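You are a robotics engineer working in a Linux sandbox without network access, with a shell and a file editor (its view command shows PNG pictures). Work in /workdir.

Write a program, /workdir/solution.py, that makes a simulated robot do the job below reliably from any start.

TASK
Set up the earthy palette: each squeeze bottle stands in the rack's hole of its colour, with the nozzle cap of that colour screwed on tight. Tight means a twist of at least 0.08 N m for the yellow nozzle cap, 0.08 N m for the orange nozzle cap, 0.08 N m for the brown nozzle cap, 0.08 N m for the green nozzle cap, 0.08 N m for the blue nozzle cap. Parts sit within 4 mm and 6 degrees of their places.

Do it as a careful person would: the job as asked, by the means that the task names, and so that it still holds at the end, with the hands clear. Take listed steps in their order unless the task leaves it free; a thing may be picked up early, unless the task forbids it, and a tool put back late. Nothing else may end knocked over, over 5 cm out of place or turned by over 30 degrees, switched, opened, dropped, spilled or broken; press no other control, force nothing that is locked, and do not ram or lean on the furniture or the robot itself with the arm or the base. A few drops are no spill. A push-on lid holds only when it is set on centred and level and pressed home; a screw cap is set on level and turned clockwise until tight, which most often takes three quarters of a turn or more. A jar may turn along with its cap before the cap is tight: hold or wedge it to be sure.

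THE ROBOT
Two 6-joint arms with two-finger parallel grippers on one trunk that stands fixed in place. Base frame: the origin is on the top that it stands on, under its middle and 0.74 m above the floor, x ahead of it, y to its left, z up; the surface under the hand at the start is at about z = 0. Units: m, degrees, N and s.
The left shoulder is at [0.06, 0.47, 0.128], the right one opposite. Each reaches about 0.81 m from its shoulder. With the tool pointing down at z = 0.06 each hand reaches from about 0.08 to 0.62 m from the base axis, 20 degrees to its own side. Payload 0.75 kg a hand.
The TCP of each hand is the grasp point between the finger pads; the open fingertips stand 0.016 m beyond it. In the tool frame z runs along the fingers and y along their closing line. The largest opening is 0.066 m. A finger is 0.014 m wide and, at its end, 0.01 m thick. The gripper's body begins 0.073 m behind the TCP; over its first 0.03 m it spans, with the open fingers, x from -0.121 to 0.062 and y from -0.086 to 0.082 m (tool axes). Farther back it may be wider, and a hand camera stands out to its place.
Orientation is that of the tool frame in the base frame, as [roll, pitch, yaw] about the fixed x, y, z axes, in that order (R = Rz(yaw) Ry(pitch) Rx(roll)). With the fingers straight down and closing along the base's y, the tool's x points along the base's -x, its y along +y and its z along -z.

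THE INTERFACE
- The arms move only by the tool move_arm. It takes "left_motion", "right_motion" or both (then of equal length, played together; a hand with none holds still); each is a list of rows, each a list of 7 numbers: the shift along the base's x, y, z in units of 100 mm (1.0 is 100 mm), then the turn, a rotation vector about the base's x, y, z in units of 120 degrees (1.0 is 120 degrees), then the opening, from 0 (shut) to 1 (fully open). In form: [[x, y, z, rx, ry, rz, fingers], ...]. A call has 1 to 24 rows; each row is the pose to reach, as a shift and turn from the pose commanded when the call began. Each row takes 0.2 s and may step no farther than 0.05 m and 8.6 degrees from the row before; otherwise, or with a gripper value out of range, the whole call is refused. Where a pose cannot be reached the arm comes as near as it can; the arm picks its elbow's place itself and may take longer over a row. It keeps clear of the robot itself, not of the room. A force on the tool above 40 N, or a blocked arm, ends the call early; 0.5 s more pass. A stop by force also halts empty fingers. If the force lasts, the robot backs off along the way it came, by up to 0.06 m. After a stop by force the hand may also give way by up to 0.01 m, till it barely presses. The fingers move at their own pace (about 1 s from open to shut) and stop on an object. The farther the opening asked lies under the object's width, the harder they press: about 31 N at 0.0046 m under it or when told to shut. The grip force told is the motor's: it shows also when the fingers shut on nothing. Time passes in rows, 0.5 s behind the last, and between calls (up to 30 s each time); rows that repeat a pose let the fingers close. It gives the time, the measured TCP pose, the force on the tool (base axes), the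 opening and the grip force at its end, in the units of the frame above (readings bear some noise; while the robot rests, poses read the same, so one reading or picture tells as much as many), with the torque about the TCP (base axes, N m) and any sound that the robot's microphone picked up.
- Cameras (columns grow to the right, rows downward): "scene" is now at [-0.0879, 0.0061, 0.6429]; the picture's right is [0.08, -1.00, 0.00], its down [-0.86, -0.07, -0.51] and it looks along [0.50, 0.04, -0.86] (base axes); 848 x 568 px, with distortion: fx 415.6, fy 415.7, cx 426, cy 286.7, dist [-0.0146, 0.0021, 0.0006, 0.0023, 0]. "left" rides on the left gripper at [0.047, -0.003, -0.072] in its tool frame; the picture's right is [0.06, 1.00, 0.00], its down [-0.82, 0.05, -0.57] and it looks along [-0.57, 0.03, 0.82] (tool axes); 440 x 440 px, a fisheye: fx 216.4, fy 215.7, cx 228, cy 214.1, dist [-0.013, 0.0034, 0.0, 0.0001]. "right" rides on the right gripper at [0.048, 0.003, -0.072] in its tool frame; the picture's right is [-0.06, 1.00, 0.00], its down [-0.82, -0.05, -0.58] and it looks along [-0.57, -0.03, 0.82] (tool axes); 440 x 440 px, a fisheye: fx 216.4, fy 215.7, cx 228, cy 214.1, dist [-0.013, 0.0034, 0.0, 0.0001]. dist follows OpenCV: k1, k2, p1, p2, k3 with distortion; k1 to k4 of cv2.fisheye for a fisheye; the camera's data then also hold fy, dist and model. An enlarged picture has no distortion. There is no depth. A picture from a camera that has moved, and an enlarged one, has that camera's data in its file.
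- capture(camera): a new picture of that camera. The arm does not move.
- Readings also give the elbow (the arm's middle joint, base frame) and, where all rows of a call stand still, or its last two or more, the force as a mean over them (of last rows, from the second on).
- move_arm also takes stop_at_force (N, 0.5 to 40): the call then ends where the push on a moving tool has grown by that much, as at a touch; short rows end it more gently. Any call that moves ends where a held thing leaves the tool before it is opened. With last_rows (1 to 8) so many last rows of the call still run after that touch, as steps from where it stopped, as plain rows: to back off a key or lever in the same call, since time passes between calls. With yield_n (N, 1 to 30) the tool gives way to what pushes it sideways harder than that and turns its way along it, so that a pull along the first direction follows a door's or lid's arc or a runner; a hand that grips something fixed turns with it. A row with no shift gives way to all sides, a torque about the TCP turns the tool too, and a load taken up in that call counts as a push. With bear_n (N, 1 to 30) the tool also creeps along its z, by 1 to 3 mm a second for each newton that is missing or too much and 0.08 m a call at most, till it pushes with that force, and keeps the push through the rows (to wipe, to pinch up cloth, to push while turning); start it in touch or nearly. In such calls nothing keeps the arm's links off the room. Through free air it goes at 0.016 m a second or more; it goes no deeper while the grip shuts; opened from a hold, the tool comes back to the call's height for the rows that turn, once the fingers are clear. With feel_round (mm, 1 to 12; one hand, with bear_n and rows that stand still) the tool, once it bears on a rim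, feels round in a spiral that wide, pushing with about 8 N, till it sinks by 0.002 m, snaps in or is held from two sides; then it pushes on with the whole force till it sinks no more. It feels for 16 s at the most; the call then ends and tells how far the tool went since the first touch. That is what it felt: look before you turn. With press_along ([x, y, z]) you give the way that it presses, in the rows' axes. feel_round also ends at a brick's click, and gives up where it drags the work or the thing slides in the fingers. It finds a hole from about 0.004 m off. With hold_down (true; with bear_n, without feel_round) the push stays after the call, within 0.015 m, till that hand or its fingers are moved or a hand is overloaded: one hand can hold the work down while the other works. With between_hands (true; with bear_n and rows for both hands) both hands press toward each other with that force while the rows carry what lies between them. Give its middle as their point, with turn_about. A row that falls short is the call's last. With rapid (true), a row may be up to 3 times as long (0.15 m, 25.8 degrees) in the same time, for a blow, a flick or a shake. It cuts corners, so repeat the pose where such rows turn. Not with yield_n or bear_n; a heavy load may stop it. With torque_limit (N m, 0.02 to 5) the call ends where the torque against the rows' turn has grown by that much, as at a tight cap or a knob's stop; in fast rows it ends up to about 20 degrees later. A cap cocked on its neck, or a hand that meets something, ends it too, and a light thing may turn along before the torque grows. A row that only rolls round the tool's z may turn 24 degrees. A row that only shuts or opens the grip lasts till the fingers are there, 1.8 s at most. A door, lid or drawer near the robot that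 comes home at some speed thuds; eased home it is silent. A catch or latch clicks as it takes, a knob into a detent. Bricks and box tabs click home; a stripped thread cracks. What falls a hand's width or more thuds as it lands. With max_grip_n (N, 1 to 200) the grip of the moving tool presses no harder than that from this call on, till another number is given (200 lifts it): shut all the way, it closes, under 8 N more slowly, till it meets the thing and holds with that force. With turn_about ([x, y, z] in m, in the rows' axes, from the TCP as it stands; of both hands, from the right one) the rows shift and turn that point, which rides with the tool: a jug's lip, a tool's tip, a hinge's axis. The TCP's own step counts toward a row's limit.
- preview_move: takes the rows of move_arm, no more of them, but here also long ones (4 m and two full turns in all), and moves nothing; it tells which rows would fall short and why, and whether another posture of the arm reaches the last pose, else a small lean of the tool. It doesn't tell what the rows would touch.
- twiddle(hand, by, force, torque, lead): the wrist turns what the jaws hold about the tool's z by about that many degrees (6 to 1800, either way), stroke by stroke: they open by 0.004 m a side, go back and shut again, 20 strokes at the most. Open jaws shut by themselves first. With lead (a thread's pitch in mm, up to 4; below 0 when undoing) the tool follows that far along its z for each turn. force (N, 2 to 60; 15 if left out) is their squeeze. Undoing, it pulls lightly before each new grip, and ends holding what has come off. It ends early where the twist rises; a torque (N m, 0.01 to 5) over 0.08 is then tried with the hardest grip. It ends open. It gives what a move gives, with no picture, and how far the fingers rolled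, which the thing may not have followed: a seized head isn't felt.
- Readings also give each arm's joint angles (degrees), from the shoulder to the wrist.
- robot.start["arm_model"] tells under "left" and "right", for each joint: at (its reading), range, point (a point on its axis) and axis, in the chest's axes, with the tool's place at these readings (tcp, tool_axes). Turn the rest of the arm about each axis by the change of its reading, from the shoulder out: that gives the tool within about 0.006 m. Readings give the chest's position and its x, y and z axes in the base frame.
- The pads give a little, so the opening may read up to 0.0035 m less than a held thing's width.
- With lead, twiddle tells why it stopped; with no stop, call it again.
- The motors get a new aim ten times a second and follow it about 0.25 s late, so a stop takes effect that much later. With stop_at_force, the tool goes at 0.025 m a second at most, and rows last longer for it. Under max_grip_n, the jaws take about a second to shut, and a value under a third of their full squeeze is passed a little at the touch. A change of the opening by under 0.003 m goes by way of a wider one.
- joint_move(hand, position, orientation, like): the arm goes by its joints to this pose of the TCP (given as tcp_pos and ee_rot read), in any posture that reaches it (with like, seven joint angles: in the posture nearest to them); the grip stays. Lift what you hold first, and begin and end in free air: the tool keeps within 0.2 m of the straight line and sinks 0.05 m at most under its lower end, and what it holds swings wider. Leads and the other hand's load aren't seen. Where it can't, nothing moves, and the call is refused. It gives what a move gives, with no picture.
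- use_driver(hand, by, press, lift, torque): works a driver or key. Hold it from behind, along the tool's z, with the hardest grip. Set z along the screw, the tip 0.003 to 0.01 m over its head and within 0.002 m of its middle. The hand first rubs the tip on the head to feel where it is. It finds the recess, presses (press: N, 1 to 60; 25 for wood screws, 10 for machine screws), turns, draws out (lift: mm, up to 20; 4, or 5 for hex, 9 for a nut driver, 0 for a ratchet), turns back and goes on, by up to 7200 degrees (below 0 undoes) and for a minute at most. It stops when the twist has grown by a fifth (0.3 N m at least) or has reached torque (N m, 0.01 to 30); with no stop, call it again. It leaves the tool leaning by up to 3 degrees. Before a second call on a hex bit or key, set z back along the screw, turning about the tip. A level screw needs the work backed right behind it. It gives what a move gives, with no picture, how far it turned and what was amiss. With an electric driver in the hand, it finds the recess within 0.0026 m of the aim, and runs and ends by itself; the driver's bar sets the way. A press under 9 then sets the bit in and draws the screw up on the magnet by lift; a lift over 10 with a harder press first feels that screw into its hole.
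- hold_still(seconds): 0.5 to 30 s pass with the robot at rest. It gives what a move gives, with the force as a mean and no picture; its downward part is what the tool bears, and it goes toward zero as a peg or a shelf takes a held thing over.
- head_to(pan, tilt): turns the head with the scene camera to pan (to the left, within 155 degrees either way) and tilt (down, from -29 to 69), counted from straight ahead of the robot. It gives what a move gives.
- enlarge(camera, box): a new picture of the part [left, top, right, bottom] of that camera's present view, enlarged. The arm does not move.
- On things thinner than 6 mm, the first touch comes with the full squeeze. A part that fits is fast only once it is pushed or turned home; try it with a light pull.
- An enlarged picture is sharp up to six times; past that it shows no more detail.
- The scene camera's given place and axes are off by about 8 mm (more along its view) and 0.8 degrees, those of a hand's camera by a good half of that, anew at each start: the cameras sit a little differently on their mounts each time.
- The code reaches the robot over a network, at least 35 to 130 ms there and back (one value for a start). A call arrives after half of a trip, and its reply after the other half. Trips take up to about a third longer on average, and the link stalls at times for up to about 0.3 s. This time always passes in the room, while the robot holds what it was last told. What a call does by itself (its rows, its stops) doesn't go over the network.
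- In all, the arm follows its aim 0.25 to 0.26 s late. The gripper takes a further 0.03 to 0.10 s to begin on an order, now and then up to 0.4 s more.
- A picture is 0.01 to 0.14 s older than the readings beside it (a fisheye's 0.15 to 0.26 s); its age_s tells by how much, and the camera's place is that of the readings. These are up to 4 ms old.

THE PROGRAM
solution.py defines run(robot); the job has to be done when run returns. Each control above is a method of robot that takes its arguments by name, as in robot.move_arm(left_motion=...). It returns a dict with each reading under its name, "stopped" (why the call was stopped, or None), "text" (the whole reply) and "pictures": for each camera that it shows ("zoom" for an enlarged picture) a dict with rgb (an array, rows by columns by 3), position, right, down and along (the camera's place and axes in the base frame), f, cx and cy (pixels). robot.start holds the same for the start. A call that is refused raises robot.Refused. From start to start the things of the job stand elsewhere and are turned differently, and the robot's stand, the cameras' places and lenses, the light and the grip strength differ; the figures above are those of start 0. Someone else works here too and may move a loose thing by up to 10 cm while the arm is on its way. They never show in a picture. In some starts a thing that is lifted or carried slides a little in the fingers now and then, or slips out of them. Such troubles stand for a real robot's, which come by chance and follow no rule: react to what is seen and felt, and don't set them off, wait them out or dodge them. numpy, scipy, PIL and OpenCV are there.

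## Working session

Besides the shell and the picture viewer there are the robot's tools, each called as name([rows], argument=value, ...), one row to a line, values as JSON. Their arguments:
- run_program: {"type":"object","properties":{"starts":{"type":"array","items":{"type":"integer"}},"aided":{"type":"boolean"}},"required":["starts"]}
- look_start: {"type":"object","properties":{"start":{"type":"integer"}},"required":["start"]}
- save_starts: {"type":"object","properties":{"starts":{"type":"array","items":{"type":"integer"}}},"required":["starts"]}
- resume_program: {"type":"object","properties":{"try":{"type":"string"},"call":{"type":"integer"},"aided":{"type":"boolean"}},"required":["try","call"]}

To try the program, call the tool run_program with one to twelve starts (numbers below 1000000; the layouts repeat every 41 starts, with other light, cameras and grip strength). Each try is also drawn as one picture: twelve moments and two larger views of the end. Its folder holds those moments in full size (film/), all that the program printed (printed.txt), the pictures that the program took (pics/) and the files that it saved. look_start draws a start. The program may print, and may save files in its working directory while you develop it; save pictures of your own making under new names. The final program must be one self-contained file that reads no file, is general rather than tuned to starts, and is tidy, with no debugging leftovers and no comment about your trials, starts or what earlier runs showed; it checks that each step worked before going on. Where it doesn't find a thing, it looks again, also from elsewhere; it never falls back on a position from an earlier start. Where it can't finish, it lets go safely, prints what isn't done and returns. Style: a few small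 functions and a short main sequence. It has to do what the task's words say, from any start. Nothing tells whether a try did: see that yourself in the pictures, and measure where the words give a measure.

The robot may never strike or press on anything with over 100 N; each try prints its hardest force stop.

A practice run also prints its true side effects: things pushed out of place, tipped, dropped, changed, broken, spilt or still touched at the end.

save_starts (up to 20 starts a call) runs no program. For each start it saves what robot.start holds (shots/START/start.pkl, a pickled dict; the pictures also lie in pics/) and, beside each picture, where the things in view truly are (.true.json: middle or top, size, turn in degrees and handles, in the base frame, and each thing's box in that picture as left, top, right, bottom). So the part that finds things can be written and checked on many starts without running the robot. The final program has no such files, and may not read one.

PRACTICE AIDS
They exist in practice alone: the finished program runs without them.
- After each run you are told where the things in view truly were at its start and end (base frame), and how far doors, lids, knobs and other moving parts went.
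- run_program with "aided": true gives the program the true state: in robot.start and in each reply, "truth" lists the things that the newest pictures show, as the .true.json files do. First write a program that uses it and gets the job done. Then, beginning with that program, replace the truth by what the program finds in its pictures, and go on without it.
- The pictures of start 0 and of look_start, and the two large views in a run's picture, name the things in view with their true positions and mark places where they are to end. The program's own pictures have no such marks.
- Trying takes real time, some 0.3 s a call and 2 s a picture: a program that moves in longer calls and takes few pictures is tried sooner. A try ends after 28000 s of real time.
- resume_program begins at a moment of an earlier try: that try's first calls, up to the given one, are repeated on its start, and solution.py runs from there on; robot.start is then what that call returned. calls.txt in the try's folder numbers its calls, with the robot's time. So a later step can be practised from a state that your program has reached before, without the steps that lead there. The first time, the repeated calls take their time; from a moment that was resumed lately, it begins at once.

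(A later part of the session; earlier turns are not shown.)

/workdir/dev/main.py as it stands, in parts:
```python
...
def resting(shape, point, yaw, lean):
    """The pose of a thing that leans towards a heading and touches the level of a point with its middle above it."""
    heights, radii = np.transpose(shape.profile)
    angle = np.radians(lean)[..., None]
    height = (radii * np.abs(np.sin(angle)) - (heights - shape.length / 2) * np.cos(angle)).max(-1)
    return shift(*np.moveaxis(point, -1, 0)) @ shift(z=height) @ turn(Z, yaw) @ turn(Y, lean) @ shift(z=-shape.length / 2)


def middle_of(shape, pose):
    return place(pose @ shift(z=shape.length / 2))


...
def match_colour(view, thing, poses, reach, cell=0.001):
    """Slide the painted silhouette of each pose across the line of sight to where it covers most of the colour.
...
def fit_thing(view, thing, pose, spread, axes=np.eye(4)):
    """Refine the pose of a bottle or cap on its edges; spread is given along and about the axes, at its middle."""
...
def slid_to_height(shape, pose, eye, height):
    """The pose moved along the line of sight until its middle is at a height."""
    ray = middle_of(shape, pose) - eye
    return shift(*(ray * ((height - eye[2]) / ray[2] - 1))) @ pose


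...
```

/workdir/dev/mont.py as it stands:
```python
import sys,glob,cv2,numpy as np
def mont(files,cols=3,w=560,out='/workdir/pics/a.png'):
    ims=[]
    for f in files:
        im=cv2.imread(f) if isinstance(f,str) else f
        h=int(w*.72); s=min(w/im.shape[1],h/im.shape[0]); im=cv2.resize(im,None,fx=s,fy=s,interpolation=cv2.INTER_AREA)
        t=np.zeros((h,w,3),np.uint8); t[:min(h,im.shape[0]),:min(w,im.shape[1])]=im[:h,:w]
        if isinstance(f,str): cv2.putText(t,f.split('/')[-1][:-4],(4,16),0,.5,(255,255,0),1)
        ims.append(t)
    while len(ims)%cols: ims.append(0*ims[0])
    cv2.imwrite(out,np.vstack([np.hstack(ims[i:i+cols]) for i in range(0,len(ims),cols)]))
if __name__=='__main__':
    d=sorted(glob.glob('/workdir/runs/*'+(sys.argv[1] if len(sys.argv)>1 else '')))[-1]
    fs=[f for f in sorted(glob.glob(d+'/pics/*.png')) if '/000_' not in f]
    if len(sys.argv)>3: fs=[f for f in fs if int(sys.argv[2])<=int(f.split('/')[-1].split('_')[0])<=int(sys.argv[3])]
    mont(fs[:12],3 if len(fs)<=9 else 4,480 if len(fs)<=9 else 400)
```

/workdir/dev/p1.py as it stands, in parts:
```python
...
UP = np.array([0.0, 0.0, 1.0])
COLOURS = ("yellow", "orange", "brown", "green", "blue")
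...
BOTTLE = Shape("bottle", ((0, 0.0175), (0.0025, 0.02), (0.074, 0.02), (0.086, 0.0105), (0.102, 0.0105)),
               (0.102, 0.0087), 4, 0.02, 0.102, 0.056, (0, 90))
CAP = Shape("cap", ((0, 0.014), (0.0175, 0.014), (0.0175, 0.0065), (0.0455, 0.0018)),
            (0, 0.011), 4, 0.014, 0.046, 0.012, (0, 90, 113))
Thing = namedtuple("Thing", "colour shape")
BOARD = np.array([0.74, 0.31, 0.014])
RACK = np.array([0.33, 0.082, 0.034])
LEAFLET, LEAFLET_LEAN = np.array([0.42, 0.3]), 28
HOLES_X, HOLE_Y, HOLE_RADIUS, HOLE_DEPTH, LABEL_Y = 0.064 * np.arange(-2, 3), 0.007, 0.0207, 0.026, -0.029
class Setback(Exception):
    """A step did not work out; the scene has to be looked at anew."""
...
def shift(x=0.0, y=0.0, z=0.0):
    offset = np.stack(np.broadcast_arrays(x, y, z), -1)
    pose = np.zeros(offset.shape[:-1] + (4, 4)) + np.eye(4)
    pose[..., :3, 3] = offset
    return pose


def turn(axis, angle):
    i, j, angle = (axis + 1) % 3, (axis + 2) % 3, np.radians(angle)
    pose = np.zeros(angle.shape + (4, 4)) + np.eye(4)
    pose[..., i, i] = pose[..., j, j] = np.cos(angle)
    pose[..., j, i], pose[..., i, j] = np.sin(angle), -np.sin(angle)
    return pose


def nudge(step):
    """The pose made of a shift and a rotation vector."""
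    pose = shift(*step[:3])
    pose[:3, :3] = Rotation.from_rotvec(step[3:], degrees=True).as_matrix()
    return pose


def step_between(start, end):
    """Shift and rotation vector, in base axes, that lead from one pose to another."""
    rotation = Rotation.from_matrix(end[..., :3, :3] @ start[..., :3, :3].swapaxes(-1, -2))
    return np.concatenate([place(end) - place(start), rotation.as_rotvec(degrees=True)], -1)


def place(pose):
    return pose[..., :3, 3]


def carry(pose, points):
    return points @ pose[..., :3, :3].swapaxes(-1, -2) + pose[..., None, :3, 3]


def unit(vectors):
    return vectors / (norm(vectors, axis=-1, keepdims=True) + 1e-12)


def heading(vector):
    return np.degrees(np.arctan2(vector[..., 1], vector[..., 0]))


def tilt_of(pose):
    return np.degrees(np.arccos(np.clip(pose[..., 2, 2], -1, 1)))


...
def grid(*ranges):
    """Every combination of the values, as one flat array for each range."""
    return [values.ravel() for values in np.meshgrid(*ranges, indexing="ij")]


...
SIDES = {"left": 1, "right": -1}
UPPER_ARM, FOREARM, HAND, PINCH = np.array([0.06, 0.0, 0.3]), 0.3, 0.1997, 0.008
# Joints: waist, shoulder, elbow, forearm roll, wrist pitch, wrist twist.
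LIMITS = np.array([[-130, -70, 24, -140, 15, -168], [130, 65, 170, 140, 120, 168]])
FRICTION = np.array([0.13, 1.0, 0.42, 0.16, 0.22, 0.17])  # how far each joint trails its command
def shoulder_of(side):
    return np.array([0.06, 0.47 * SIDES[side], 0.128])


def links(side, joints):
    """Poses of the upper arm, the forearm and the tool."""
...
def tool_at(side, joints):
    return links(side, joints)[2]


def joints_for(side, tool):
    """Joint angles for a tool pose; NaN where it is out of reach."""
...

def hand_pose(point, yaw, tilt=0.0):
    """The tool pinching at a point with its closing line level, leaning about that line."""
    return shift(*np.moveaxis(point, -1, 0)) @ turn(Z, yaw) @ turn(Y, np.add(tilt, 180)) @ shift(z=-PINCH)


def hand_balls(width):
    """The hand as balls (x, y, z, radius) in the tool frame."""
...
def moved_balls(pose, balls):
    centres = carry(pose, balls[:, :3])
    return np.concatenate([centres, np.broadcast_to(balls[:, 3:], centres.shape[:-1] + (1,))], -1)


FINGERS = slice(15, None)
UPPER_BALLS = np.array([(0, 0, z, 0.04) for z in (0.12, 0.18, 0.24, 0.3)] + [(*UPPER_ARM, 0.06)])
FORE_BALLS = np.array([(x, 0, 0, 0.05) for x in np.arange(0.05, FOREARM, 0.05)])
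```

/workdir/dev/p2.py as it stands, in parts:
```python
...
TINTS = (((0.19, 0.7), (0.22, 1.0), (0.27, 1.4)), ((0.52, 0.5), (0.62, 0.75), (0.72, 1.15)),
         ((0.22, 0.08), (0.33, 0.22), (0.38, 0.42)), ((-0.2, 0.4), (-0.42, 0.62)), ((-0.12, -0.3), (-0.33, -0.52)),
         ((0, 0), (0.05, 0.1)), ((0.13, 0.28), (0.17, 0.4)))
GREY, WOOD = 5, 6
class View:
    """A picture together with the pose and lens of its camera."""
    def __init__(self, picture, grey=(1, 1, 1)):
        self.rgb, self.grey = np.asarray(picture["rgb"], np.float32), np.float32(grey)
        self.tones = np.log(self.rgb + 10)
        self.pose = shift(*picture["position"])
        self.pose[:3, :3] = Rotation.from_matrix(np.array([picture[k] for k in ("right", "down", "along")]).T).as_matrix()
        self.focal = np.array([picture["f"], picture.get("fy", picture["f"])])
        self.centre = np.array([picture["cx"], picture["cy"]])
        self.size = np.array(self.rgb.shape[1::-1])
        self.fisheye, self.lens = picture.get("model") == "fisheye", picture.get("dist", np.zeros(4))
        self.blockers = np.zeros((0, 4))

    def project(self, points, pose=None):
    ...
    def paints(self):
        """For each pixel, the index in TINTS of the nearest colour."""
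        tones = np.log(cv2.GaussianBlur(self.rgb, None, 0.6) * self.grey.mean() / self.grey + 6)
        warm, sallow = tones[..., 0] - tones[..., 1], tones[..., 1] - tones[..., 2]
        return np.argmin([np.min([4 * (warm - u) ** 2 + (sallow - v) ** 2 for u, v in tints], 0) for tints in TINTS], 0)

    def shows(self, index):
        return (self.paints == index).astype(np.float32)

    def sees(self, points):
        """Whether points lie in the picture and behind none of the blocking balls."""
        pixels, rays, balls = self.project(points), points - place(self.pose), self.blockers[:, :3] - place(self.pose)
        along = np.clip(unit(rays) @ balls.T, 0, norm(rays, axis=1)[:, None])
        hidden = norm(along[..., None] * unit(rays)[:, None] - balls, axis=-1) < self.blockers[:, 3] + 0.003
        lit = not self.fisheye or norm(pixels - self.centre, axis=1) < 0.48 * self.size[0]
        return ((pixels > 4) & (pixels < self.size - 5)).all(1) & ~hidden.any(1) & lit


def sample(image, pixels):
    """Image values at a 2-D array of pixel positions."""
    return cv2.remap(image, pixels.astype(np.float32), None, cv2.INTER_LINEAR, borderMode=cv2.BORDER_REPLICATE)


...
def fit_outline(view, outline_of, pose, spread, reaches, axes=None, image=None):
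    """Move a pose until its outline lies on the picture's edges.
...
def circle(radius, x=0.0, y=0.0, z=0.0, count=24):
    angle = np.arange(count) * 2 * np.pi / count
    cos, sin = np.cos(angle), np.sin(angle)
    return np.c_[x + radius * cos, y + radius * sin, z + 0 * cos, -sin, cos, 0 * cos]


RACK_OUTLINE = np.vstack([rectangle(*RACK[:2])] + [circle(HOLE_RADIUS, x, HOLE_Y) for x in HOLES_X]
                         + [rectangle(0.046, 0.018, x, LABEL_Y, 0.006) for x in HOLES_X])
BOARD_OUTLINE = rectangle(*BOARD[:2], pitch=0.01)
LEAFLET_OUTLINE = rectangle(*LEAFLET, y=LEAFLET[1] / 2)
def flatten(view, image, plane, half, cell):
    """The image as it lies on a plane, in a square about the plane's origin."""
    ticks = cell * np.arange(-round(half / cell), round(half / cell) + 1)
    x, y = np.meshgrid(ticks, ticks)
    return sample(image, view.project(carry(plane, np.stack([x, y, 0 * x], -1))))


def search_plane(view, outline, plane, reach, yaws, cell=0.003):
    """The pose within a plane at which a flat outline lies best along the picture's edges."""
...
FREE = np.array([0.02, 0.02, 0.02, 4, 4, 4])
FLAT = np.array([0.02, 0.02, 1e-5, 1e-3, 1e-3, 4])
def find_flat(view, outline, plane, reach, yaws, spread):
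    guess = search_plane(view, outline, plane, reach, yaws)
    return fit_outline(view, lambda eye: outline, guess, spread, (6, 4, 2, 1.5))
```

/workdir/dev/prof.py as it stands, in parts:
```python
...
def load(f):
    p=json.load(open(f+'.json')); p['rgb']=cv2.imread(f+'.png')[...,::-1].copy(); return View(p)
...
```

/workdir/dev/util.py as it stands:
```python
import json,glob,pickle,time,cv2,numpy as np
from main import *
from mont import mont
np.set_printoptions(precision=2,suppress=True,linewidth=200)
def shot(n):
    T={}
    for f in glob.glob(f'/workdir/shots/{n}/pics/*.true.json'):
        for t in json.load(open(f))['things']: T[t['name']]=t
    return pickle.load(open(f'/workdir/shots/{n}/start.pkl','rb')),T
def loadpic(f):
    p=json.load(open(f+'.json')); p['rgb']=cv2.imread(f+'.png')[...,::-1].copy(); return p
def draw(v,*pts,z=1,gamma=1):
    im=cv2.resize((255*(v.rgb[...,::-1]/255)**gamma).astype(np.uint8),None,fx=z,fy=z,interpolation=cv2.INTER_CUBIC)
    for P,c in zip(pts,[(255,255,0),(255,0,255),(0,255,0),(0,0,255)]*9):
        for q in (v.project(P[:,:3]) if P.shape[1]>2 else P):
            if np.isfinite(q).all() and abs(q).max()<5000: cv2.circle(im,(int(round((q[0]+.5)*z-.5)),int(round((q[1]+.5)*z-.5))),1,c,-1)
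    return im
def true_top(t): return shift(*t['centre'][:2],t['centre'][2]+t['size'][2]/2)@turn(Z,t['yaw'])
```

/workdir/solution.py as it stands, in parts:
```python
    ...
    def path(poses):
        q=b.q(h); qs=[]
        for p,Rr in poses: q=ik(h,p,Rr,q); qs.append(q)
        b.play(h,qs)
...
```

View /workdir/pics/a.png

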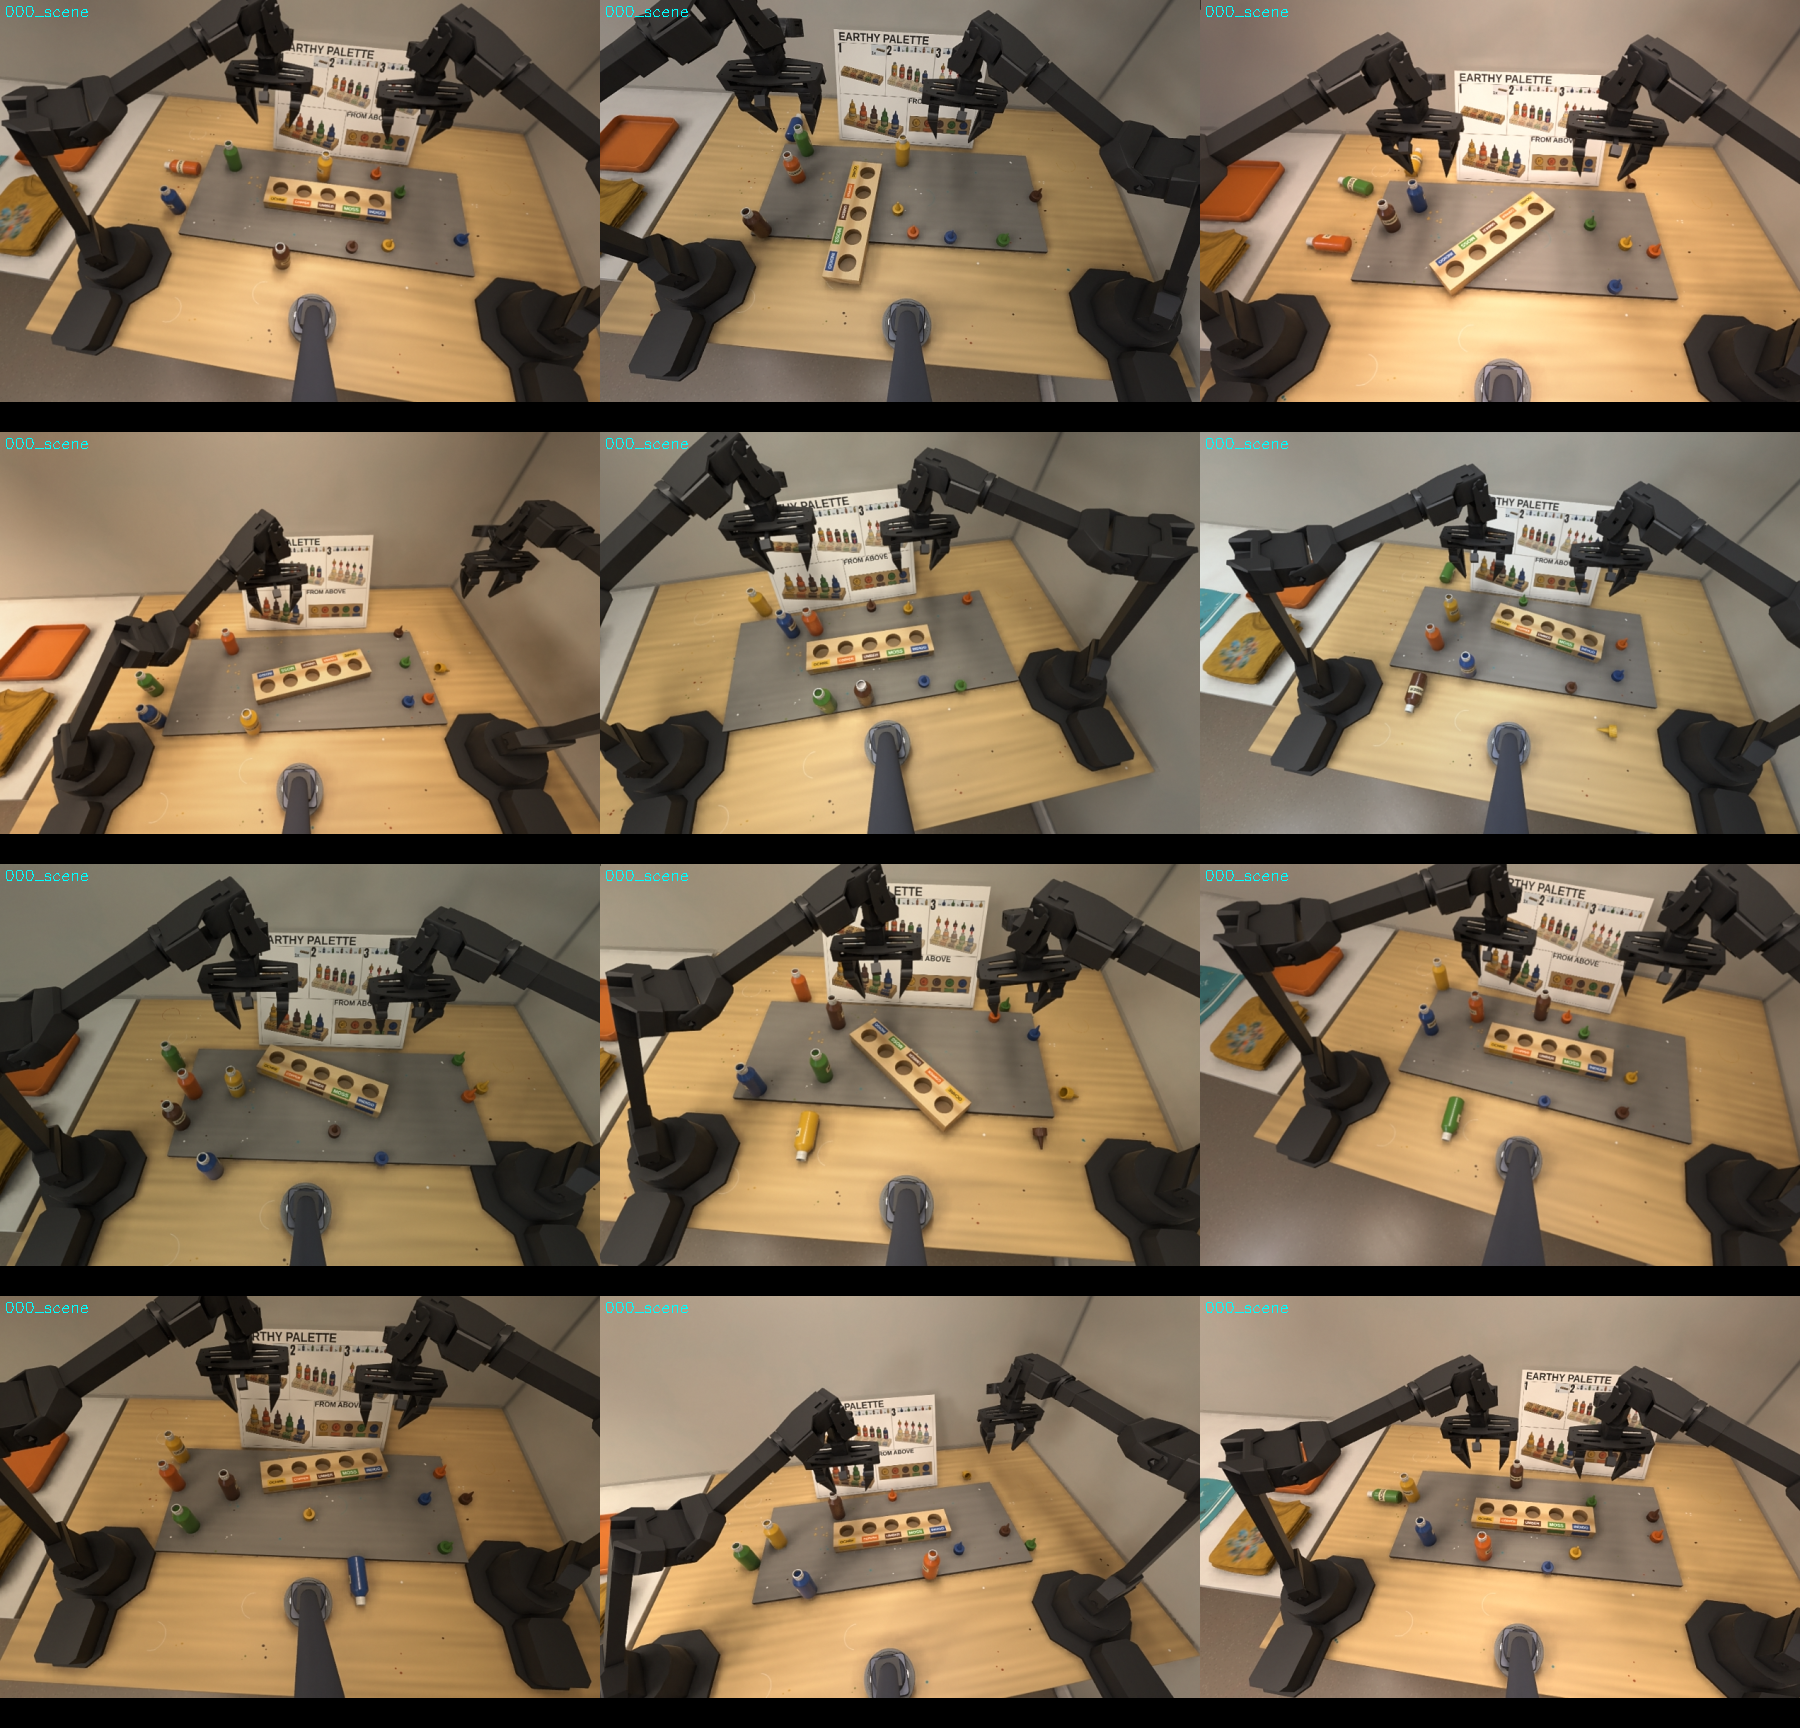

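```bash
cd /workdir && python - <<'E'
import sys; sys.path.insert(0,'dev')
from util import *
for n in range(30):
    s,T=shot(n); r=T['paint bottle rack']; b=T.get('bottle work board')
    print(n,'R',r['centre'][:2],int(r['yaw']),'B',b and b['centre'][:2],b and int(b['yaw']),' '.join('%s%s(%d,%d,%d)'%(k[:2],k.split()[-1][0].upper(),t['centre'][0]*100,t['centre'][1]*100,t['tilt']) for k,t in T.items() if ('squeeze' in k or 'nozzle' in k) and t['tilt']), len(T))
E
```

```text
0 R [0.291, 0.047] -89 B [0.298, 0.047] -89 brB(51,37,90) 13
1 R [0.302, -0.002] -90 B [0.309, -0.002] -90 orB(35,43,90) 13
2 R [0.244, 0.144] 178 B [0.342, 0.039] -89 blB(56,39,90) 13
3 R [0.318, 0.028] 134 B [0.352, -0.014] -91 yeB(59,29,90) orB(29,44,90) grB(48,44,90) brC(55,-35,90) 13
4 R [0.278, -0.04] 104 B [0.287, -0.014] -89 brB(50,36,90) yeC(29,-44,113) 13
5 R [0.244, 0.006] -91 B [0.251, 0.006] -91  13
6 R [0.331, -0.067] -102 B [0.309, -0.002] -90 brB(8,26,90) grB(54,30,90) yeC(7,-23,113) 13
7 R [0.308, -0.033] -112 B [0.259, -0.052] -90  13
8 R [0.295, 0.017] 46 B [0.359, 0.048] -90 yeB(12,22,90) yeC(26,-37,113) brC(15,-28,113) 13
9 R [0.291, -0.008] -89 B [0.298, -0.008] -89 grB(5,17,90) 13
10 R [0.338, -0.032] -79 B [0.259, -0.002] -90 blB(5,-11,90) 13
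11 R [0.352, -0.052] -90 B [0.359, -0.052] -90 yeC(57,-35,113) 13
12 R [0.331, -0.01] -89 B [0.338, -0.009] -89 grB(36,44,90) 13
13 R [0.302, -0.002] -90 B [0.309, -0.002] -90 orB(8,27,90) brB(7,13,90) yeC(23,-41,90) 13
14 R [0.34, 0.142] -75 B [0.359, 0.048] -90 yeB(39,48,90) blB(27,49,90) brC(34,-38,113) grC(41,-37,113) blC(31,-37,90) 13
15 R [0.294, -0.021] -91 B [0.301, -0.021] -91  13
16 R [0.179, 0.047] 78 B [0.305, 0.031] -89 orB(52,33,90) blB(31,48,90) 13
17 R [0.302, -0.002] -90 B [0.309, -0.002] -90 grB(19,44,90) brC(10,-6,113) grC(51,-35,113) 13
18 R [0.268, -0.07] -101 B [0.3, -0.025] -92 orB(5,8,90) brB(41,43,90) 13
19 R [0.238, 0.176] 2 B [0.309, 0.048] -90 blB(55,32,90) blC(52,-26,113) 13
20 R [0.306, -0.054] -102 B None None orC(4,-27,113) 13
21 R [0.354, 0.006] 93 B [0.309, -0.002] -90 blB(6,14,90) 13
22 R [0.352, -0.052] -90 B [0.359, -0.052] -90 blB(60,28,90) brC(14,-35,113) 14
23 R [0.323, -0.027] 97 B [0.342, 0.052] -91 yeB(20,49,90) 13
24 R [0.339, 0.005] -90 B [0.346, 0.005] -90 brB(39,46,90) brC(14,-18,113) 13
25 R [0.334, 0.065] 104 B [0.259, 0.048] -90  13
26 R [0.356, 0.089] 95 B [0.333, 0.074] -90  13
27 R [0.298, -0.085] -89 B [0.305, -0.085] -89  14
28 R [0.279, -0.027] 87 B [0.309, -0.002] -90 grB(46,46,90) 13
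29 R [0.335, 0.01] 83 B [0.352, 0.02] -89 grB(57,44,90) 13
```

```bash
cd /workdir/dev && python - <<'E'
import re
s=open('p2.py').read()
s=s.replace('''    def sees(self, points):''','''    def erase(self, points):
        """Take no notice of the colours within the hull of some points."""
        cv2.fillConvexPoly(self.paints, cv2.convexHull(np.int32(self.project(points).round())), len(TINTS))

    def sees(self, points):''')
s=s.replace('''        return np.argmin([np.min([4 * (warm - u) ** 2 + (sallow - v) ** 2 for u, v in tints], 0) for tints in TINTS], 0)
''','''        gaps = [np.min([4 * (warm - u) ** 2 + (sallow - v) ** 2 for u, v in tints], 0) for tints in TINTS]
        return np.argmin(gaps, 0).astype(np.uint8)
''')
s=s.replace('''        self.blockers = np.zeros((0, 4))
''','''        self.given, self.reading, self.blockers = self.pose, None, np.zeros((0, 4))
''')
open('p2.py','w').write(s)
E
cat > p4.py <<'E'
# ---------------------------------------------------------------- cameras and arms

class Camera:
    """A camera whose true pose differs from the given one by errors that calibration finds."""

    def __init__(self, robot, name):
        self.robot, self.name, self.grey = robot, name, np.ones(3)
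        self.errors = np.zeros(len(self.DOUBT))

    def develop(self, reply, key):
        view = View(reply["pictures"][key], self.grey)
        self.orient(view, reply)
        view.pose = self.true_pose(view)
        return view

    def look(self):
        """A picture taken at rest."""
        time.sleep(0.3)
        self.view = self.develop(self.robot.capture(camera=self.name), self.name)
        return self.view

    def zoom(self, point, radius):
        """An enlarged picture of what lies round a point of the last one."""
        view = self.view
        half = view.size * np.clip(radius * view.focal[1] / norm(point - place(view.pose)) / view.size[1], 1 / 12, 0.4)
        centre = np.clip(view.project(point[None])[0], half, view.size - half)
        box = np.r_[centre - half, centre + half].astype(int).tolist()
        return self.develop(self.robot.enlarge(camera=self.name, box=box), "zoom")


class Head(Camera):
    DOUBT = np.array([0.008, 0.008, 0.012, 0.8, 0.8, 0.8])

    def __init__(self, robot):
        super().__init__(robot, "scene")
        robot.head_to(pan=0, tilt=60)

    def orient(self, view, reply):
        pass

    def true_pose(self, view):
        pivot = shift(*place(view.given))
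        return pivot @ nudge(self.errors) @ inv(pivot) @ view.given


ROW_LIMITS = np.array([0.05, 8.6])
WIDEST = 0.066


def parked(side):
    return joints_for(side, hand_pose(np.array([0.38, 0.42 * SIDES[side], 0.26]), -9 * SIDES[side]))


def spaced(points, lengths, steps):
    """Points along a polyline at the given distances from its start."""
    distances = np.r_[0, np.cumsum(lengths + 1e-9)]
    return np.stack([np.interp(steps, distances, column) for column in points.T], -1)


def filled(route, pitch):
    """A route of joint angles with steps of no more than a pitch."""
    lengths = np.abs(np.diff(route, axis=0)).max(1)
    return spaced(route, lengths, np.linspace(0, lengths.sum(), int(lengths.sum() / pitch) + 8))


class Arm(Camera):
    """One arm with its camera: what is commanded, where it truly is, and what it holds."""

    DOUBT = np.repeat([2, 2, 0.004, 0.5], 3)  # the joints' zeros, then the camera's mount

    def __init__(self, robot, side):
        super().__init__(robot, side)
        self.side, self.opening, self.held, self.hold = side, WIDEST, None, None
        self.note(robot.start)
        self.lens = inv(self.tool) @ View(robot.start["pictures"][side]).pose
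        self.anchor()

    def note(self, reply):
        tool = shift(*reply[self.side + "_tcp_pos"])
        tool[:3, :3] = Rotation.from_euler("xyz", reply[self.side + "_ee_rot"], degrees=True).as_matrix()
        self.reading, self.width = joints_for(self.side, tool), reply[self.side + "_grip_width"]
        self.twist = np.dot(reply[self.side + "_ft_torque"], -tool[:3, 2])

    @property
    def joints(self):
        return self.reading + self.errors[:6]

    @property
    def tool(self):
        return tool_at(self.side, self.joints)

    def orient(self, view, reply):
        self.note(reply)
        view.reading, view.blockers = self.reading, moved_balls(self.tool, hand_balls(self.width)[FINGERS])

    def true_pose(self, view):
        tool, read = tool_at(self.side, view.reading + self.errors[:6]), tool_at(self.side, view.reading)
        return tool @ nudge(self.errors[6:]) @ inv(read) @ view.given

    def anchor(self):
        """Command the parking pose absolutely, so that later relative commands are known exactly."""
        self.command, self.lag = parked(self.side) - self.errors[:6], np.zeros(6)
        tool = tool_at(self.side, self.command)
        angles = Rotation.from_matrix(tool[:3, :3]).as_euler("xyz", degrees=True)
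        self.note(self.robot.joint_move(hand=self.side, position=place(tool).tolist(), orientation=angles.tolist()))

    def send(self, commands):
        """Play joint commands, one to a row."""
        for part in np.array_split(commands, -(-len(commands) // 24)):
            steps = step_between(tool_at(self.side, self.command), tool_at(self.side, part))
            rows = np.c_[steps * np.repeat([10, 1 / 120], 3), np.full(len(part), self.opening / WIDEST)]
            reply = self.robot.move_arm(**{self.side + "_motion": rows.tolist()})
            self.note(reply)
            self.command = part[-1]
            if reply["stopped"]:
                self.command, self.lag = self.reading, np.zeros(6)
                raise Setback(f"the {self.side} arm was stopped: {reply['stopped']}")

    def follow(self, waypoints, speed):
        """Move through true joint angles, leading each joint by its friction; speed is a share of the top speed."""
        route = filled(np.vstack([self.joints, waypoints]), 0.5)
        bias, commands = self.command - self.joints - self.lag, [self.command]
        for previous, joints in zip(route, route[1:]):
            self.lag = np.clip(self.lag + (joints - previous) / 0.15 * FRICTION, -FRICTION, FRICTION)
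            commands.append(joints + bias + self.lag)
        self.glide(np.array(commands), speed)

    def glide(self, commands, speed):
        """Play a path of joint commands at an even pace, easing into its end."""
        tools = tool_at(self.side, commands)
        lengths = (norm(step_between(tools[:-1], tools[1:]).reshape(-1, 2, 3), axis=-1) / ROW_LIMITS).max(1)
        paces = np.cumsum([1] * int(lengths.sum() / speed + 0.7) + [0.4])
        self.send(spaced(commands, lengths, lengths.sum() * paces / paces[-1]))

    def line(self, tool, speed):
        """Move the tool straight to a pose, as far as the arm's reach lets it."""
        start = self.tool
        step = step_between(start, tool)
        tools = [shift(*place(start)) @ nudge(step * part) @ shift(*-place(start)) @ start for part in np.linspace(0.2, 1, 5)]
        route = joints_for(self.side, within_reach(self.side, np.array(tools)))
        if not np.all(np.abs(np.diff(np.vstack([self.joints, route]), axis=0)) < 40):
            raise Setback(f"the {self.side} arm cannot move straight to its goal")
        self.follow(route, speed)

    def settle(self, tool, tolerance, tries=3):
        """Move the tool to a pose and correct its place until it is within a tolerance."""
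        for _ in range(tries):
            if norm(place(tool) - place(self.tool)) > tolerance:
                self.line(tool, 0.3)

    def spin(self, angle):
        """Turn the wrist's twist joint alone."""
        self.lag[5] = np.sign(angle) * FRICTION[5]
        self.send(self.command + np.outer(np.linspace(0, angle, int(abs(angle) / 22) + 2)[1:], np.eye(6)[5]))

    def grip(self, opening):
        self.opening = opening
        self.send(self.command[None])


E
cat > p5.py <<'E'
# ---------------------------------------------------------------- the workplace

THINGS = [Thing(colour, shape) for shape in (BOTTLE, CAP) for colour in COLOURS]
SLEEVE, THREAD = 0.008, 0.006  # how far a cap slips over the neck, and how far it then screws down
MAST_BALLS = np.array([(0, 0, 0, 0.055)] + [(-0.2 * z, 0, z, 0.04) for z in np.arange(0.04, 0.6, 0.04)])
BASE_BALLS = np.array([(0, 0, -0.09, 0.08), (0, 0, -0.01, 0.065), (0, 0, -0.32, 0.22)])  # from the shoulder


def slab(top, size):
    """A box, as the pose of its middle and its half size, from the pose of its top face."""
    return top @ shift(z=-size[2] / 2), np.divide(size, 2)


def corners(box):
    return carry(box[0], np.transpose(grid(*np.outer(box[1], (-1, 1)))))


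def box_gap(box, points):
    """Distance of points from a box; negative inside."""
    beyond = np.abs(carry(inv(box[0]), points)) - box[1]
    return norm(np.maximum(beyond, 0), axis=-1) + np.minimum(beyond.max(-1), 0)


class Cell:
    """The robot and what it knows of its workplace."""

    def __init__(self, robot):
        self.head, self.arms = Head(robot), [Arm(robot, side) for side in SIDES]
        self.rack = self.board = self.leaflet = self.table = None  # the table as its least and greatest x and y
        self.loose, self.placed, self.tight = {}, set(), set()

    def goal(self, thing):
        height = 0 if thing.shape is BOTTLE else BOTTLE.length - SLEEVE - THREAD * (thing in self.tight)
        return self.rack @ shift(HOLES_X[COLOURS.index(thing.colour)], HOLE_Y, height - HOLE_DEPTH)

    def things(self):
        return self.loose | {thing: self.goal(thing) for thing in self.placed}

    def missing(self):
        return [thing for thing in THINGS if thing not in self.things() and all(arm.held != thing for arm in self.arms)]

    def forget(self, thing):
        self.loose.pop(thing, None)
        self.placed.discard(thing)
        self.tight.discard(thing)

    def board_gap(self, points):
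        """Distance from the board's edge as seen from above; negative over the board."""
        return box_gap((self.board, BOARD / 2 + UP), points)

    def floor_at(self, points):
        return BOARD[2] * (self.board_gap(points) < 0)

    def robot_balls(self, without=None):
        balls = [MAST_BALLS] + [moved_balls(shift(*shoulder_of(side)), BASE_BALLS) for side in SIDES]
        return np.vstack(balls + [arm_balls(arm.side, arm.joints, hand_balls(arm.width)) for arm in self.arms if arm is not without])

    def thing_balls(self, without=None):
        balls = [moved_balls(pose, thing_balls(thing.shape)) for thing, pose in self.things().items() if thing != without]
        return np.vstack(balls + [np.zeros((0, 4))])

    def boxes(self):
        """Table, board, rack, leaflet and the walls behind and on the right."""
        (_, right), (back, _) = self.table
        boxes = [slab(shift(z=-0.003), (4, 4, 1)), slab(self.board @ shift(z=-0.003), BOARD), slab(self.rack, RACK),
                 slab(self.leaflet @ shift(y=LEAFLET[1] / 2, z=0.005), (*(LEAFLET + 0.02), 0.06)),
                 slab(shift(back + 0.5, 0, 2), (1, 4, 4)), slab(shift(0, right - 0.5, 2), (4, 1, 4))]
        return boxes if self.things() else boxes + [slab(shift(0.4, 0, 0.13), (0.8, 1.2, 0.13))]


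def find_rack(view, guess, reach, yaws, spread):
    """The best fit of the rack near a guess; its row of holes also matches when shifted by one."""
    start = search_plane(view, RACK_OUTLINE, guess, reach, yaws)
    fits = [fit_outline(view, lambda eye: RACK_OUTLINE, start @ shift(x), spread, (6, 4, 2, 1.5)) for x in HOLES_X[1:4]]
    return max(fits, key=lambda fit: fit.share)


def board_tone(view, board):
    """The colour in which a camera shows the grey board."""
    x, y = grid(*np.linspace(-0.47, 0.47, 40) * BOARD[:2, None])
    points = carry(board, np.c_[x, y, 0 * x])
    return np.median(sample(view.rgb, view.project(points[view.sees(points)])[None])[0], 0)


def find_furniture(cell):
    """Find the board, the leaflet behind it and the edges of the table."""
    view = cell.head.look()
    cell.board = find_flat(view, BOARD_OUTLINE, shift(0.3, 0, BOARD[2]) @ turn(Z, -90), 0.15, range(-8, 9), FLAT).pose
    cell.head.grey = view.grey = board_tone(view, cell.board)
    plane = cell.board @ shift(y=BOARD[1] / 2 + 0.025, z=-BOARD[2]) @ turn(X, 90 - LEAFLET_LEAN)
    leaflet = search_plane(view, LEAFLET_OUTLINE, plane, 0.17, range(-2, 3))
    ray = place(leaflet) - place(view.pose)
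    cell.leaflet = shift(*(-ray * leaflet[2, 3] / ray[2])) @ leaflet
    ticks, wood = 0.005 * np.arange(-180, 181), flatten(view, view.shows(WOOD), np.eye(4), 0.9, 0.005)
    along, across = wood[np.abs(ticks) < 0.5].mean(0), wood[:, (ticks > 0.15) & (ticks < 0.55)].mean(1)
    back, right, left = (edge[(edge > start) & (share < 0.15)].min(initial=0.8) - 0.005
                         for edge, share, start in ((ticks, along, 0.55), (-ticks, across, 0.52), (ticks, across, 0.52)))
    cell.table = np.array([[-0.05, -right], [back, left]])


# ---------------------------------------------------------------- calibration

def adjust(cell, sightings):
    """Fit the cameras' and joints' errors and the rack's place to all sightings of the rack."""
    cameras, seen = [cell.head, *cell.arms], sightings[0][2].pose
    doubts = [camera.DOUBT for camera in cameras] + [FLAT]
    level = shift(*place(seen)[:2], BOARD[2] + RACK[2]) @ turn(Z, heading(seen[:3, 0]))

    def misses(values):
        *errors, step = np.split(values * np.concatenate(doubts), np.cumsum([len(doubt) for doubt in doubts[:-1]]))
        for camera, error in zip(cameras, errors):
            camera.errors = error
        cell.rack = level @ nudge(step)
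        gaps = [((view.project(carry(cell.rack, fit.points), camera.true_pose(view)) - fit.pixels) * fit.normals).sum(1)
                for camera, view, fit in sightings]
        return np.concatenate([values, *gaps])

    start = np.concatenate([camera.errors / camera.DOUBT for camera in cameras] + [np.zeros(6)])
    return misses(least_squares(misses, start, loss="soft_l1", max_nfev=12).x)[len(start):].std()


def viewpoints(cell, arm, count):
    """Postures, as unlike each other as can be, from which the hand's camera sees the rack."""
    x, y, z, yaw, tilt = grid(*np.linspace(-0.2, 0.2, 5) * [[1], [1]], (0.13, 0.17), np.arange(0, 360, 30), (-30, 0, 30))
    tools = hand_pose(place(cell.rack) + np.c_[x, y, z], yaw, tilt)
    seen = carry(inv(tools @ arm.lens), corners(slab(cell.rack, RACK)))
    joints, aim = joints_for(arm.side, tools), unit(seen)[..., 2].mean(1) - norm(seen.mean(1), axis=-1)
    usable = allowed(joints)
    usable[usable] = clearance(cell, arm, joints[usable], hand_balls(WIDEST)) > 0.025
    joints = joints[usable][np.argsort(-aim[usable])[:60]] * [1, 1, 1, 0.7, 0.7, 0.3]
    chosen = [0]
    while len(chosen) < count:
        chosen.append(cdist(joints, joints[chosen]).min(1).argmax())
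    return joints[chosen] / [1, 1, 1, 0.7, 0.7, 0.3]


def calibrate(cell):
    """Learn how cameras and joints truly sit, from pictures of the rack."""
    rough = find_rack(cell.head.look(), shift(0.3, 0, BOARD[2] + RACK[2]), 0.28, np.arange(0, 360, 2.5), FREE)
    view = cell.head.zoom(place(rough.pose), 0.2)
    sightings = [(cell.head, view, fit_outline(view, lambda eye: RACK_OUTLINE, rough.pose, FREE, (8, 4, 2, 1.5)))]
    if sightings[0][2].share < 0.4:
        raise Setback("the rack is not to be seen")
    adjust(cell, sightings)
    find_furniture(cell)
    for arm in cell.arms:
        tones = []
        for joints in viewpoints(cell, arm, 7):
            travel(cell, arm, joints)
            view = arm.look()
            fit = find_rack(view, cell.rack, 0.05, np.arange(-8, 9, 2), FREE)
            if fit.share > 0.4:
                sightings.append((arm, view, fit))
                misfit = adjust(cell, sightings)
                tones.append(board_tone(view, cell.board))
        park(cell, arm)
        if len(tones) < 4 or misfit > 1.0:
            raise Setback(f"the {arm.side} hand's pictures of the rack do not agree")
        arm.grey = np.median(tones, 0)
    find_furniture(cell)


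E
cat > p6.py <<'E'
# ---------------------------------------------------------------- finding the things

def erase_known(cell, view, without=None):
    """Blank out the colours of what is known to be there."""
    mast = np.vstack([circle(0.06)[:, :3], circle(0.04, -0.04, z=0.3)[:, :3]])
    for points in (corners(slab(cell.rack, RACK + 0.003)), carry(cell.leaflet, LEAFLET_OUTLINE[:, :3]), mast):
        view.erase(points)
    for thing, pose in cell.things().items():
        if thing != without:
            view.erase(carry(pose, np.vstack([circle(radius + 0.003, z=height)[:, :3] for height, radius in thing.shape.profile])))


def grounded(cell, shape, pose, eye):
    """The pose moved along the line of sight until the thing rests on the board, or else on the table."""
    rise = middle_of(shape, resting(shape, np.zeros(3), 0, tilt_of(pose)))[2]
    on_board = slid_to_height(shape, pose, eye, BOARD[2] + rise)
    return on_board if cell.floor_at(middle_of(shape, on_board)) else slid_to_height(shape, pose, eye, rise)


def locate(cell, view, thing, point, reach):
    """The pose in which a loose thing rests near a point, or None if the picture does not show it there."""
    shape, eye = thing.shape, place(view.pose)
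    erase_known(cell, view, thing)
    view.blockers = np.vstack([view.blockers, cell.thing_balls(thing)])
    yaws, leans = (np.r_[0, values] for values in grid(np.arange(0, 360, 15), shape.rests[1:]))
    poses = shift(*point) @ turn(Z, yaws) @ turn(Y, leans) @ shift(z=-shape.length / 2)
    matches = match_colour(view, thing, np.array([grounded(cell, shape, pose, eye) for pose in poses]), reach)
    best = {round(tilt_of(pose)): rank for rank, (_, _, pose) in reversed(list(enumerate(matches)))}
    results = []
    for _, cover, pose in (matches[rank] for rank in {0, 1, 2, *best.values()}):
        if cover > 0.15:
            fit = fit_thing(view, thing, grounded(cell, shape, pose, eye), (0.004, 0.004, 0.002, 1.5, 1.5, 10))
            results.append((fit.share + cover / 2, fit))
    score, fit = max(results, key=lambda result: result[0], default=(0, None))
    if score < 0.7:
        return None
    lean = tilt_of(fit.pose) * (tilt_of(fit.pose) > 20)
    yaw = heading(fit.pose[:3, 2]) * (lean > 0)
    return shift(*middle_of(shape, fit.pose)) @ turn(Z, yaw) @ turn(Y, lean) @ shift(z=-shape.length / 2)


def patches(cell, view, thing):
    """Points over the table behind which a picture shows most of a thing's colour."""
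    plane, window = shift(0.3, 0, 0.03), round(thing.shape.radius / 0.0015)
    flat = cv2.blur(flatten(view, view.shows(COLOURS.index(thing.colour)), plane, 0.75, 0.003), (window, window))
    y, x = 0.003 * (np.indices(flat.shape) - len(flat) // 2)
    points = carry(plane, np.dstack([x, y, 0 * x]))
    flat *= ((points[..., :2] > cell.table[0]) & (points[..., :2] < cell.table[1])).all(-1)
    for _ in range(3):
        _, peak, _, spot = cv2.minMaxLoc(flat)
        if peak > 0.2:
            yield points[spot[::-1]]
        cv2.circle(flat, spot, 2 * window, 0, -1)


def search(cell, camera, thing):
    """Look for a loose thing in a camera's last picture."""
    erase_known(cell, camera.view, thing)
    for point in patches(cell, camera.view, thing):
        pose = locate(cell, camera.zoom(point, 0.09), thing, point, 0.5 * thing.shape.length)
        if pose is not None:
            cell.loose[thing] = pose
            return True
    return False


def shows_in_place(cell, view, thing):
    """Whether a picture shows a bottle in its hole or a cap on its bottle."""
    view.blockers = np.vstack([view.blockers, cell.thing_balls(thing)])
    fit = fit_thing(view, thing, cell.goal(thing), (0.002, 0.002, 0.002, 1, 1, 1))
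    cover = match_colour(view, thing, fit.pose[None], 0.002)[0][1]
    return fit.share > 0.3 and cover > 0.2 and norm(place(fit.pose) - place(cell.goal(thing))) < 0.007


def track_rack(cell, view):
    """Follow the rack if it has been shifted."""
    view.blockers = np.vstack([view.blockers, cell.thing_balls()])
    fit = fit_outline(view, lambda eye: RACK_OUTLINE, cell.rack, FLAT, (4, 2, 1.5))
    if fit.share < 0.5:
        fit = max(fit, find_rack(view, cell.rack, 0.13, np.arange(-45, 46, 2.5), FLAT), key=lambda one: one.share)
    if fit.share > 0.35:
        cell.rack = fit.pose


def survey(cell):
    """With the arms parked, check on every thing, and look for those that are not where they were."""
    view = cell.head.look()
    view.blockers = cell.robot_balls()
    track_rack(cell, view)
    covers = {}
    for thing, pose in cell.things().items():
        _, cover, match = match_colour(view, thing, pose[None], 0.015)[0]
        if cover < 0.25 or norm(place(match) - place(pose)) > 0.006:
            covers[thing] = cover
    for thing, cover in covers.items():
        if cover < -0.1 and view.sees(middle_of(thing.shape, cell.things()[thing])[None])[0]:
            cell.forget(thing)
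    for thing in THINGS:
        if thing in cell.missing() or thing in covers and thing in cell.loose:
            search(cell, cell.head, thing)
    for thing in cell.missing():
        if shows_in_place(cell, cell.head.zoom(place(cell.goal(thing)), 0.1), thing):
            cell.placed.add(thing)


def sweep(cell):
    """Look for missing things with the hands' cameras, from above the whole table."""
    for arm in cell.arms:
        for x, y, yaw in ((0.4, 0.32, 0), (0.4, 0.14, -45), (0.22, 0.14, -45), (0.22, 0.14, -150), (0.4, 0.32, 130)):
            joints = joints_for(arm.side, hand_pose(np.array([x, y * SIDES[arm.side], 0.24]), yaw * SIDES[arm.side]))
            if cell.missing() and allowed(joints) and clearance(cell, arm, joints[None], hand_balls(WIDEST))[0] > 0.02:
                travel(cell, arm, joints)
                arm.look()
                for thing in cell.missing():
                    search(cell, arm, thing)
        park(cell, arm)


E
python - <<'E'
s=open('p1.py').read()
s=s.replace('''def hand_pose(point''','''def allowed(joints):
    return ((joints >= LIMITS[0]) & (joints <= LIMITS[1])).all(-1)


def within_reach(side, tool):
    """The pose drawn level towards the shoulder, if need be, until the arm reaches it."""
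    wrist = place(tool @ shift(z=-HAND)) - shoulder_of(side)
    excess = norm(wrist[..., :2], axis=-1) - np.sqrt(np.maximum(REACH ** 2 - wrist[..., 2] ** 2, 0))
    return shift(*np.moveaxis(-unit(wrist[..., :2]), -1, 0) * np.maximum(excess, 0)) @ tool


def hand_pose(point''')
s=s.replace('''UPPER_ARM, FOREARM, HAND, PINCH = np.array([0.06, 0.0, 0.3]), 0.3, 0.1997, 0.008''','''UPPER_ARM, FOREARM, HAND, PINCH, REACH = np.array([0.06, 0.0, 0.3]), 0.3, 0.1997, 0.008, 0.602''')
s=s.replace('''UPPER_BALLS = np.array([(0, 0, z, 0.04) for z in (0.12, 0.18, 0.24, 0.3)]''','''UPPER_BALLS = np.array([(0, 0, z, 0.04) for z in (0.18, 0.24, 0.3)]''')
s=s.rstrip()+'''


def arm_balls(side, joints, hand):
    return np.concatenate([moved_balls(*pair) for pair in zip(links(side, joints), (UPPER_BALLS, FORE_BALLS, hand))], -2)


'''
open('p1.py','w').write(s)
E
grep -n "range" -A0 /dev/null; python - <<'E'
import pickle
s=pickle.load(open('/workdir/shots/0/start.pkl','rb'))
for j in s['arm_model']['left']['joints'] if 'joints' in s['arm_model']['left'] else [s['arm_model']['left']]: print(j)
print(s['pictures'].keys(), s['pictures']['left'].keys())
E
cat kin.py | head -40
```

```text
{'at': [50.8, 12.72, 0.0, 64.08, 0.03, 103.88, 50.72], 'range': [[-175.0, 175.0], [-104.0, 70.0], [0.0, 0.0], [2.0, 178.0], [-175.0, 175.0], [-105.0, 126.0], [-175.0, 175.0]], 'point': [[0.06, 0.47, -0.048], [0.06, 0.47, 0.0], [0.06, 0.47, 0.0], [0.1385, 0.3738, 0.2796], [0.2615, 0.2229, 0.3252], [0.3231, 0.1474, 0.348], [0.3222, 0.1484, 0.2433]], 'axis': [[0.0, 0.0, -1.0], [0.7749, 0.632, 0.0], [0.0, 0.0, 0.0], [0.7749, 0.632, 0.0], [-0.6153, 0.7545, -0.2282], [0.775, 0.6319, -0.0006], [0.008, -0.0089, 0.9999]], 'slides': [False, False, False, False, False, False, False], 'tcp': [0.3216, 0.1492, 0.1483],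 'tool_axes': [[-1.0, 0.0007, 0.0072], [0.0008, 1.0, 0.0089], [-0.0072, 0.0089, -0.9999]]}
dict_keys(['scene', 'right', 'left']) dict_keys(['position', 'right', 'down', 'along', 'f', 'cx', 'cy', 'fy', 'dist', 'model', 'age_s', 'rgb'])
import numpy as np
from scipy.spatial.transform import Rotation as Rot
SIDE={'left':1,'right':-1}
def rx(a): c,s=np.cos(a),np.sin(a); return np.array([[1,0,0],[0,c,-s],[0,s,c]])
def ry(a): c,s=np.cos(a),np.sin(a); return np.array([[c,0,s],[0,1,0],[-s,0,c]])
def rz(a): c,s=np.cos(a),np.sin(a); return np.array([[c,-s,0],[s,c,0],[0,0,1]])
HAND=0.1997
def shoulder(side): return np.array([0.06,0.47*SIDE[side],0.128])
def joints(side,r):
    q=np.radians(r[side+'_joint angles']); m=-SIDE[side]
    return np.array([m*q[0],q[1],q[3],m*q[4],q[5],m*q[6]])
def chain(side,q):
    S=shoulder(side); A=rz(q[0]); E=S+A@ry(q[1])@[0.06,0,0.3]
    F=A@ry(q[1]+q[2]-np.pi/2); W=E+0.3*F[:,0]
    G=F@rx(q[3]); H=G@ry(q[4])@rx(q[5])
    R=H@ry(np.pi/2); p=W+HAND*R[:,2]
    axes=np.array([[0,0,1.],A[:,1],A[:,1],F[:,0],G[:,1],H[:,0]])
    pts=np.array([S,S,E,W,W,W])
    return p,R,axes,pts
def fk(side,q): return chain(side,q)[:2]
def jac(side,q):
    p,R,ax,pts=chain(side,q)
    return np.vstack([np.cross(ax,p-pts).T,ax.T])
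def wrap(a): return (a+np.pi)%(2*np.pi)-np.pi
LIM=np.radians([[-175,175],[-104,70],[2,178],[-175,175],[-105,126],[-175,175]])
def ik(side,p,R,near=None):
    d=p-HAND*R[:,2]-shoulder(side); a=np.arctan2(d[1],d[0]); L=np.linalg.norm(d); U=np.hypot(.06,.3)
    c=(U*U+L*L-.09)/(2*U*L)
    if abs(c)>1: return None
    s=np.arctan2(np.hypot(d[0],d[1]),d[2])-np.arccos(c)-np.arctan2(.06,.3)
    e=np.pi-np.arccos(np.clip((U*U+.09-L*L)/(.6*U),-1,1))+np.arctan2(.06,.3)
    M=(rz(a)@ry(s+e-np.pi/2)).T@R@ry(-np.pi/2)
    b=np.arccos(np.clip(M[0,0],-1,1)); r=np.arctan2(M[1,0],-M[2,0]); t=np.arctan2(M[0,1],M[0,2])
    sols=[np.array([a,s,e,r,b,t]),np.array([a,s,e,wrap(r+np.pi),-b,wrap(t+np.pi)])]
    near=np.array([0,0,0,0,1.5,t]) if near is None else near
    return min(sols,key=lambda q:np.abs(q-near)[3:].sum())
def pose(side,r): return np.array(r[side+'_tcp_pos']),Rot.from_euler('xyz',r[side+'_ee_rot'],degrees=True).as_matrix()
def down(yaw): return rz(np.radians(yaw))@np.diag([-1.,1,-1])
```

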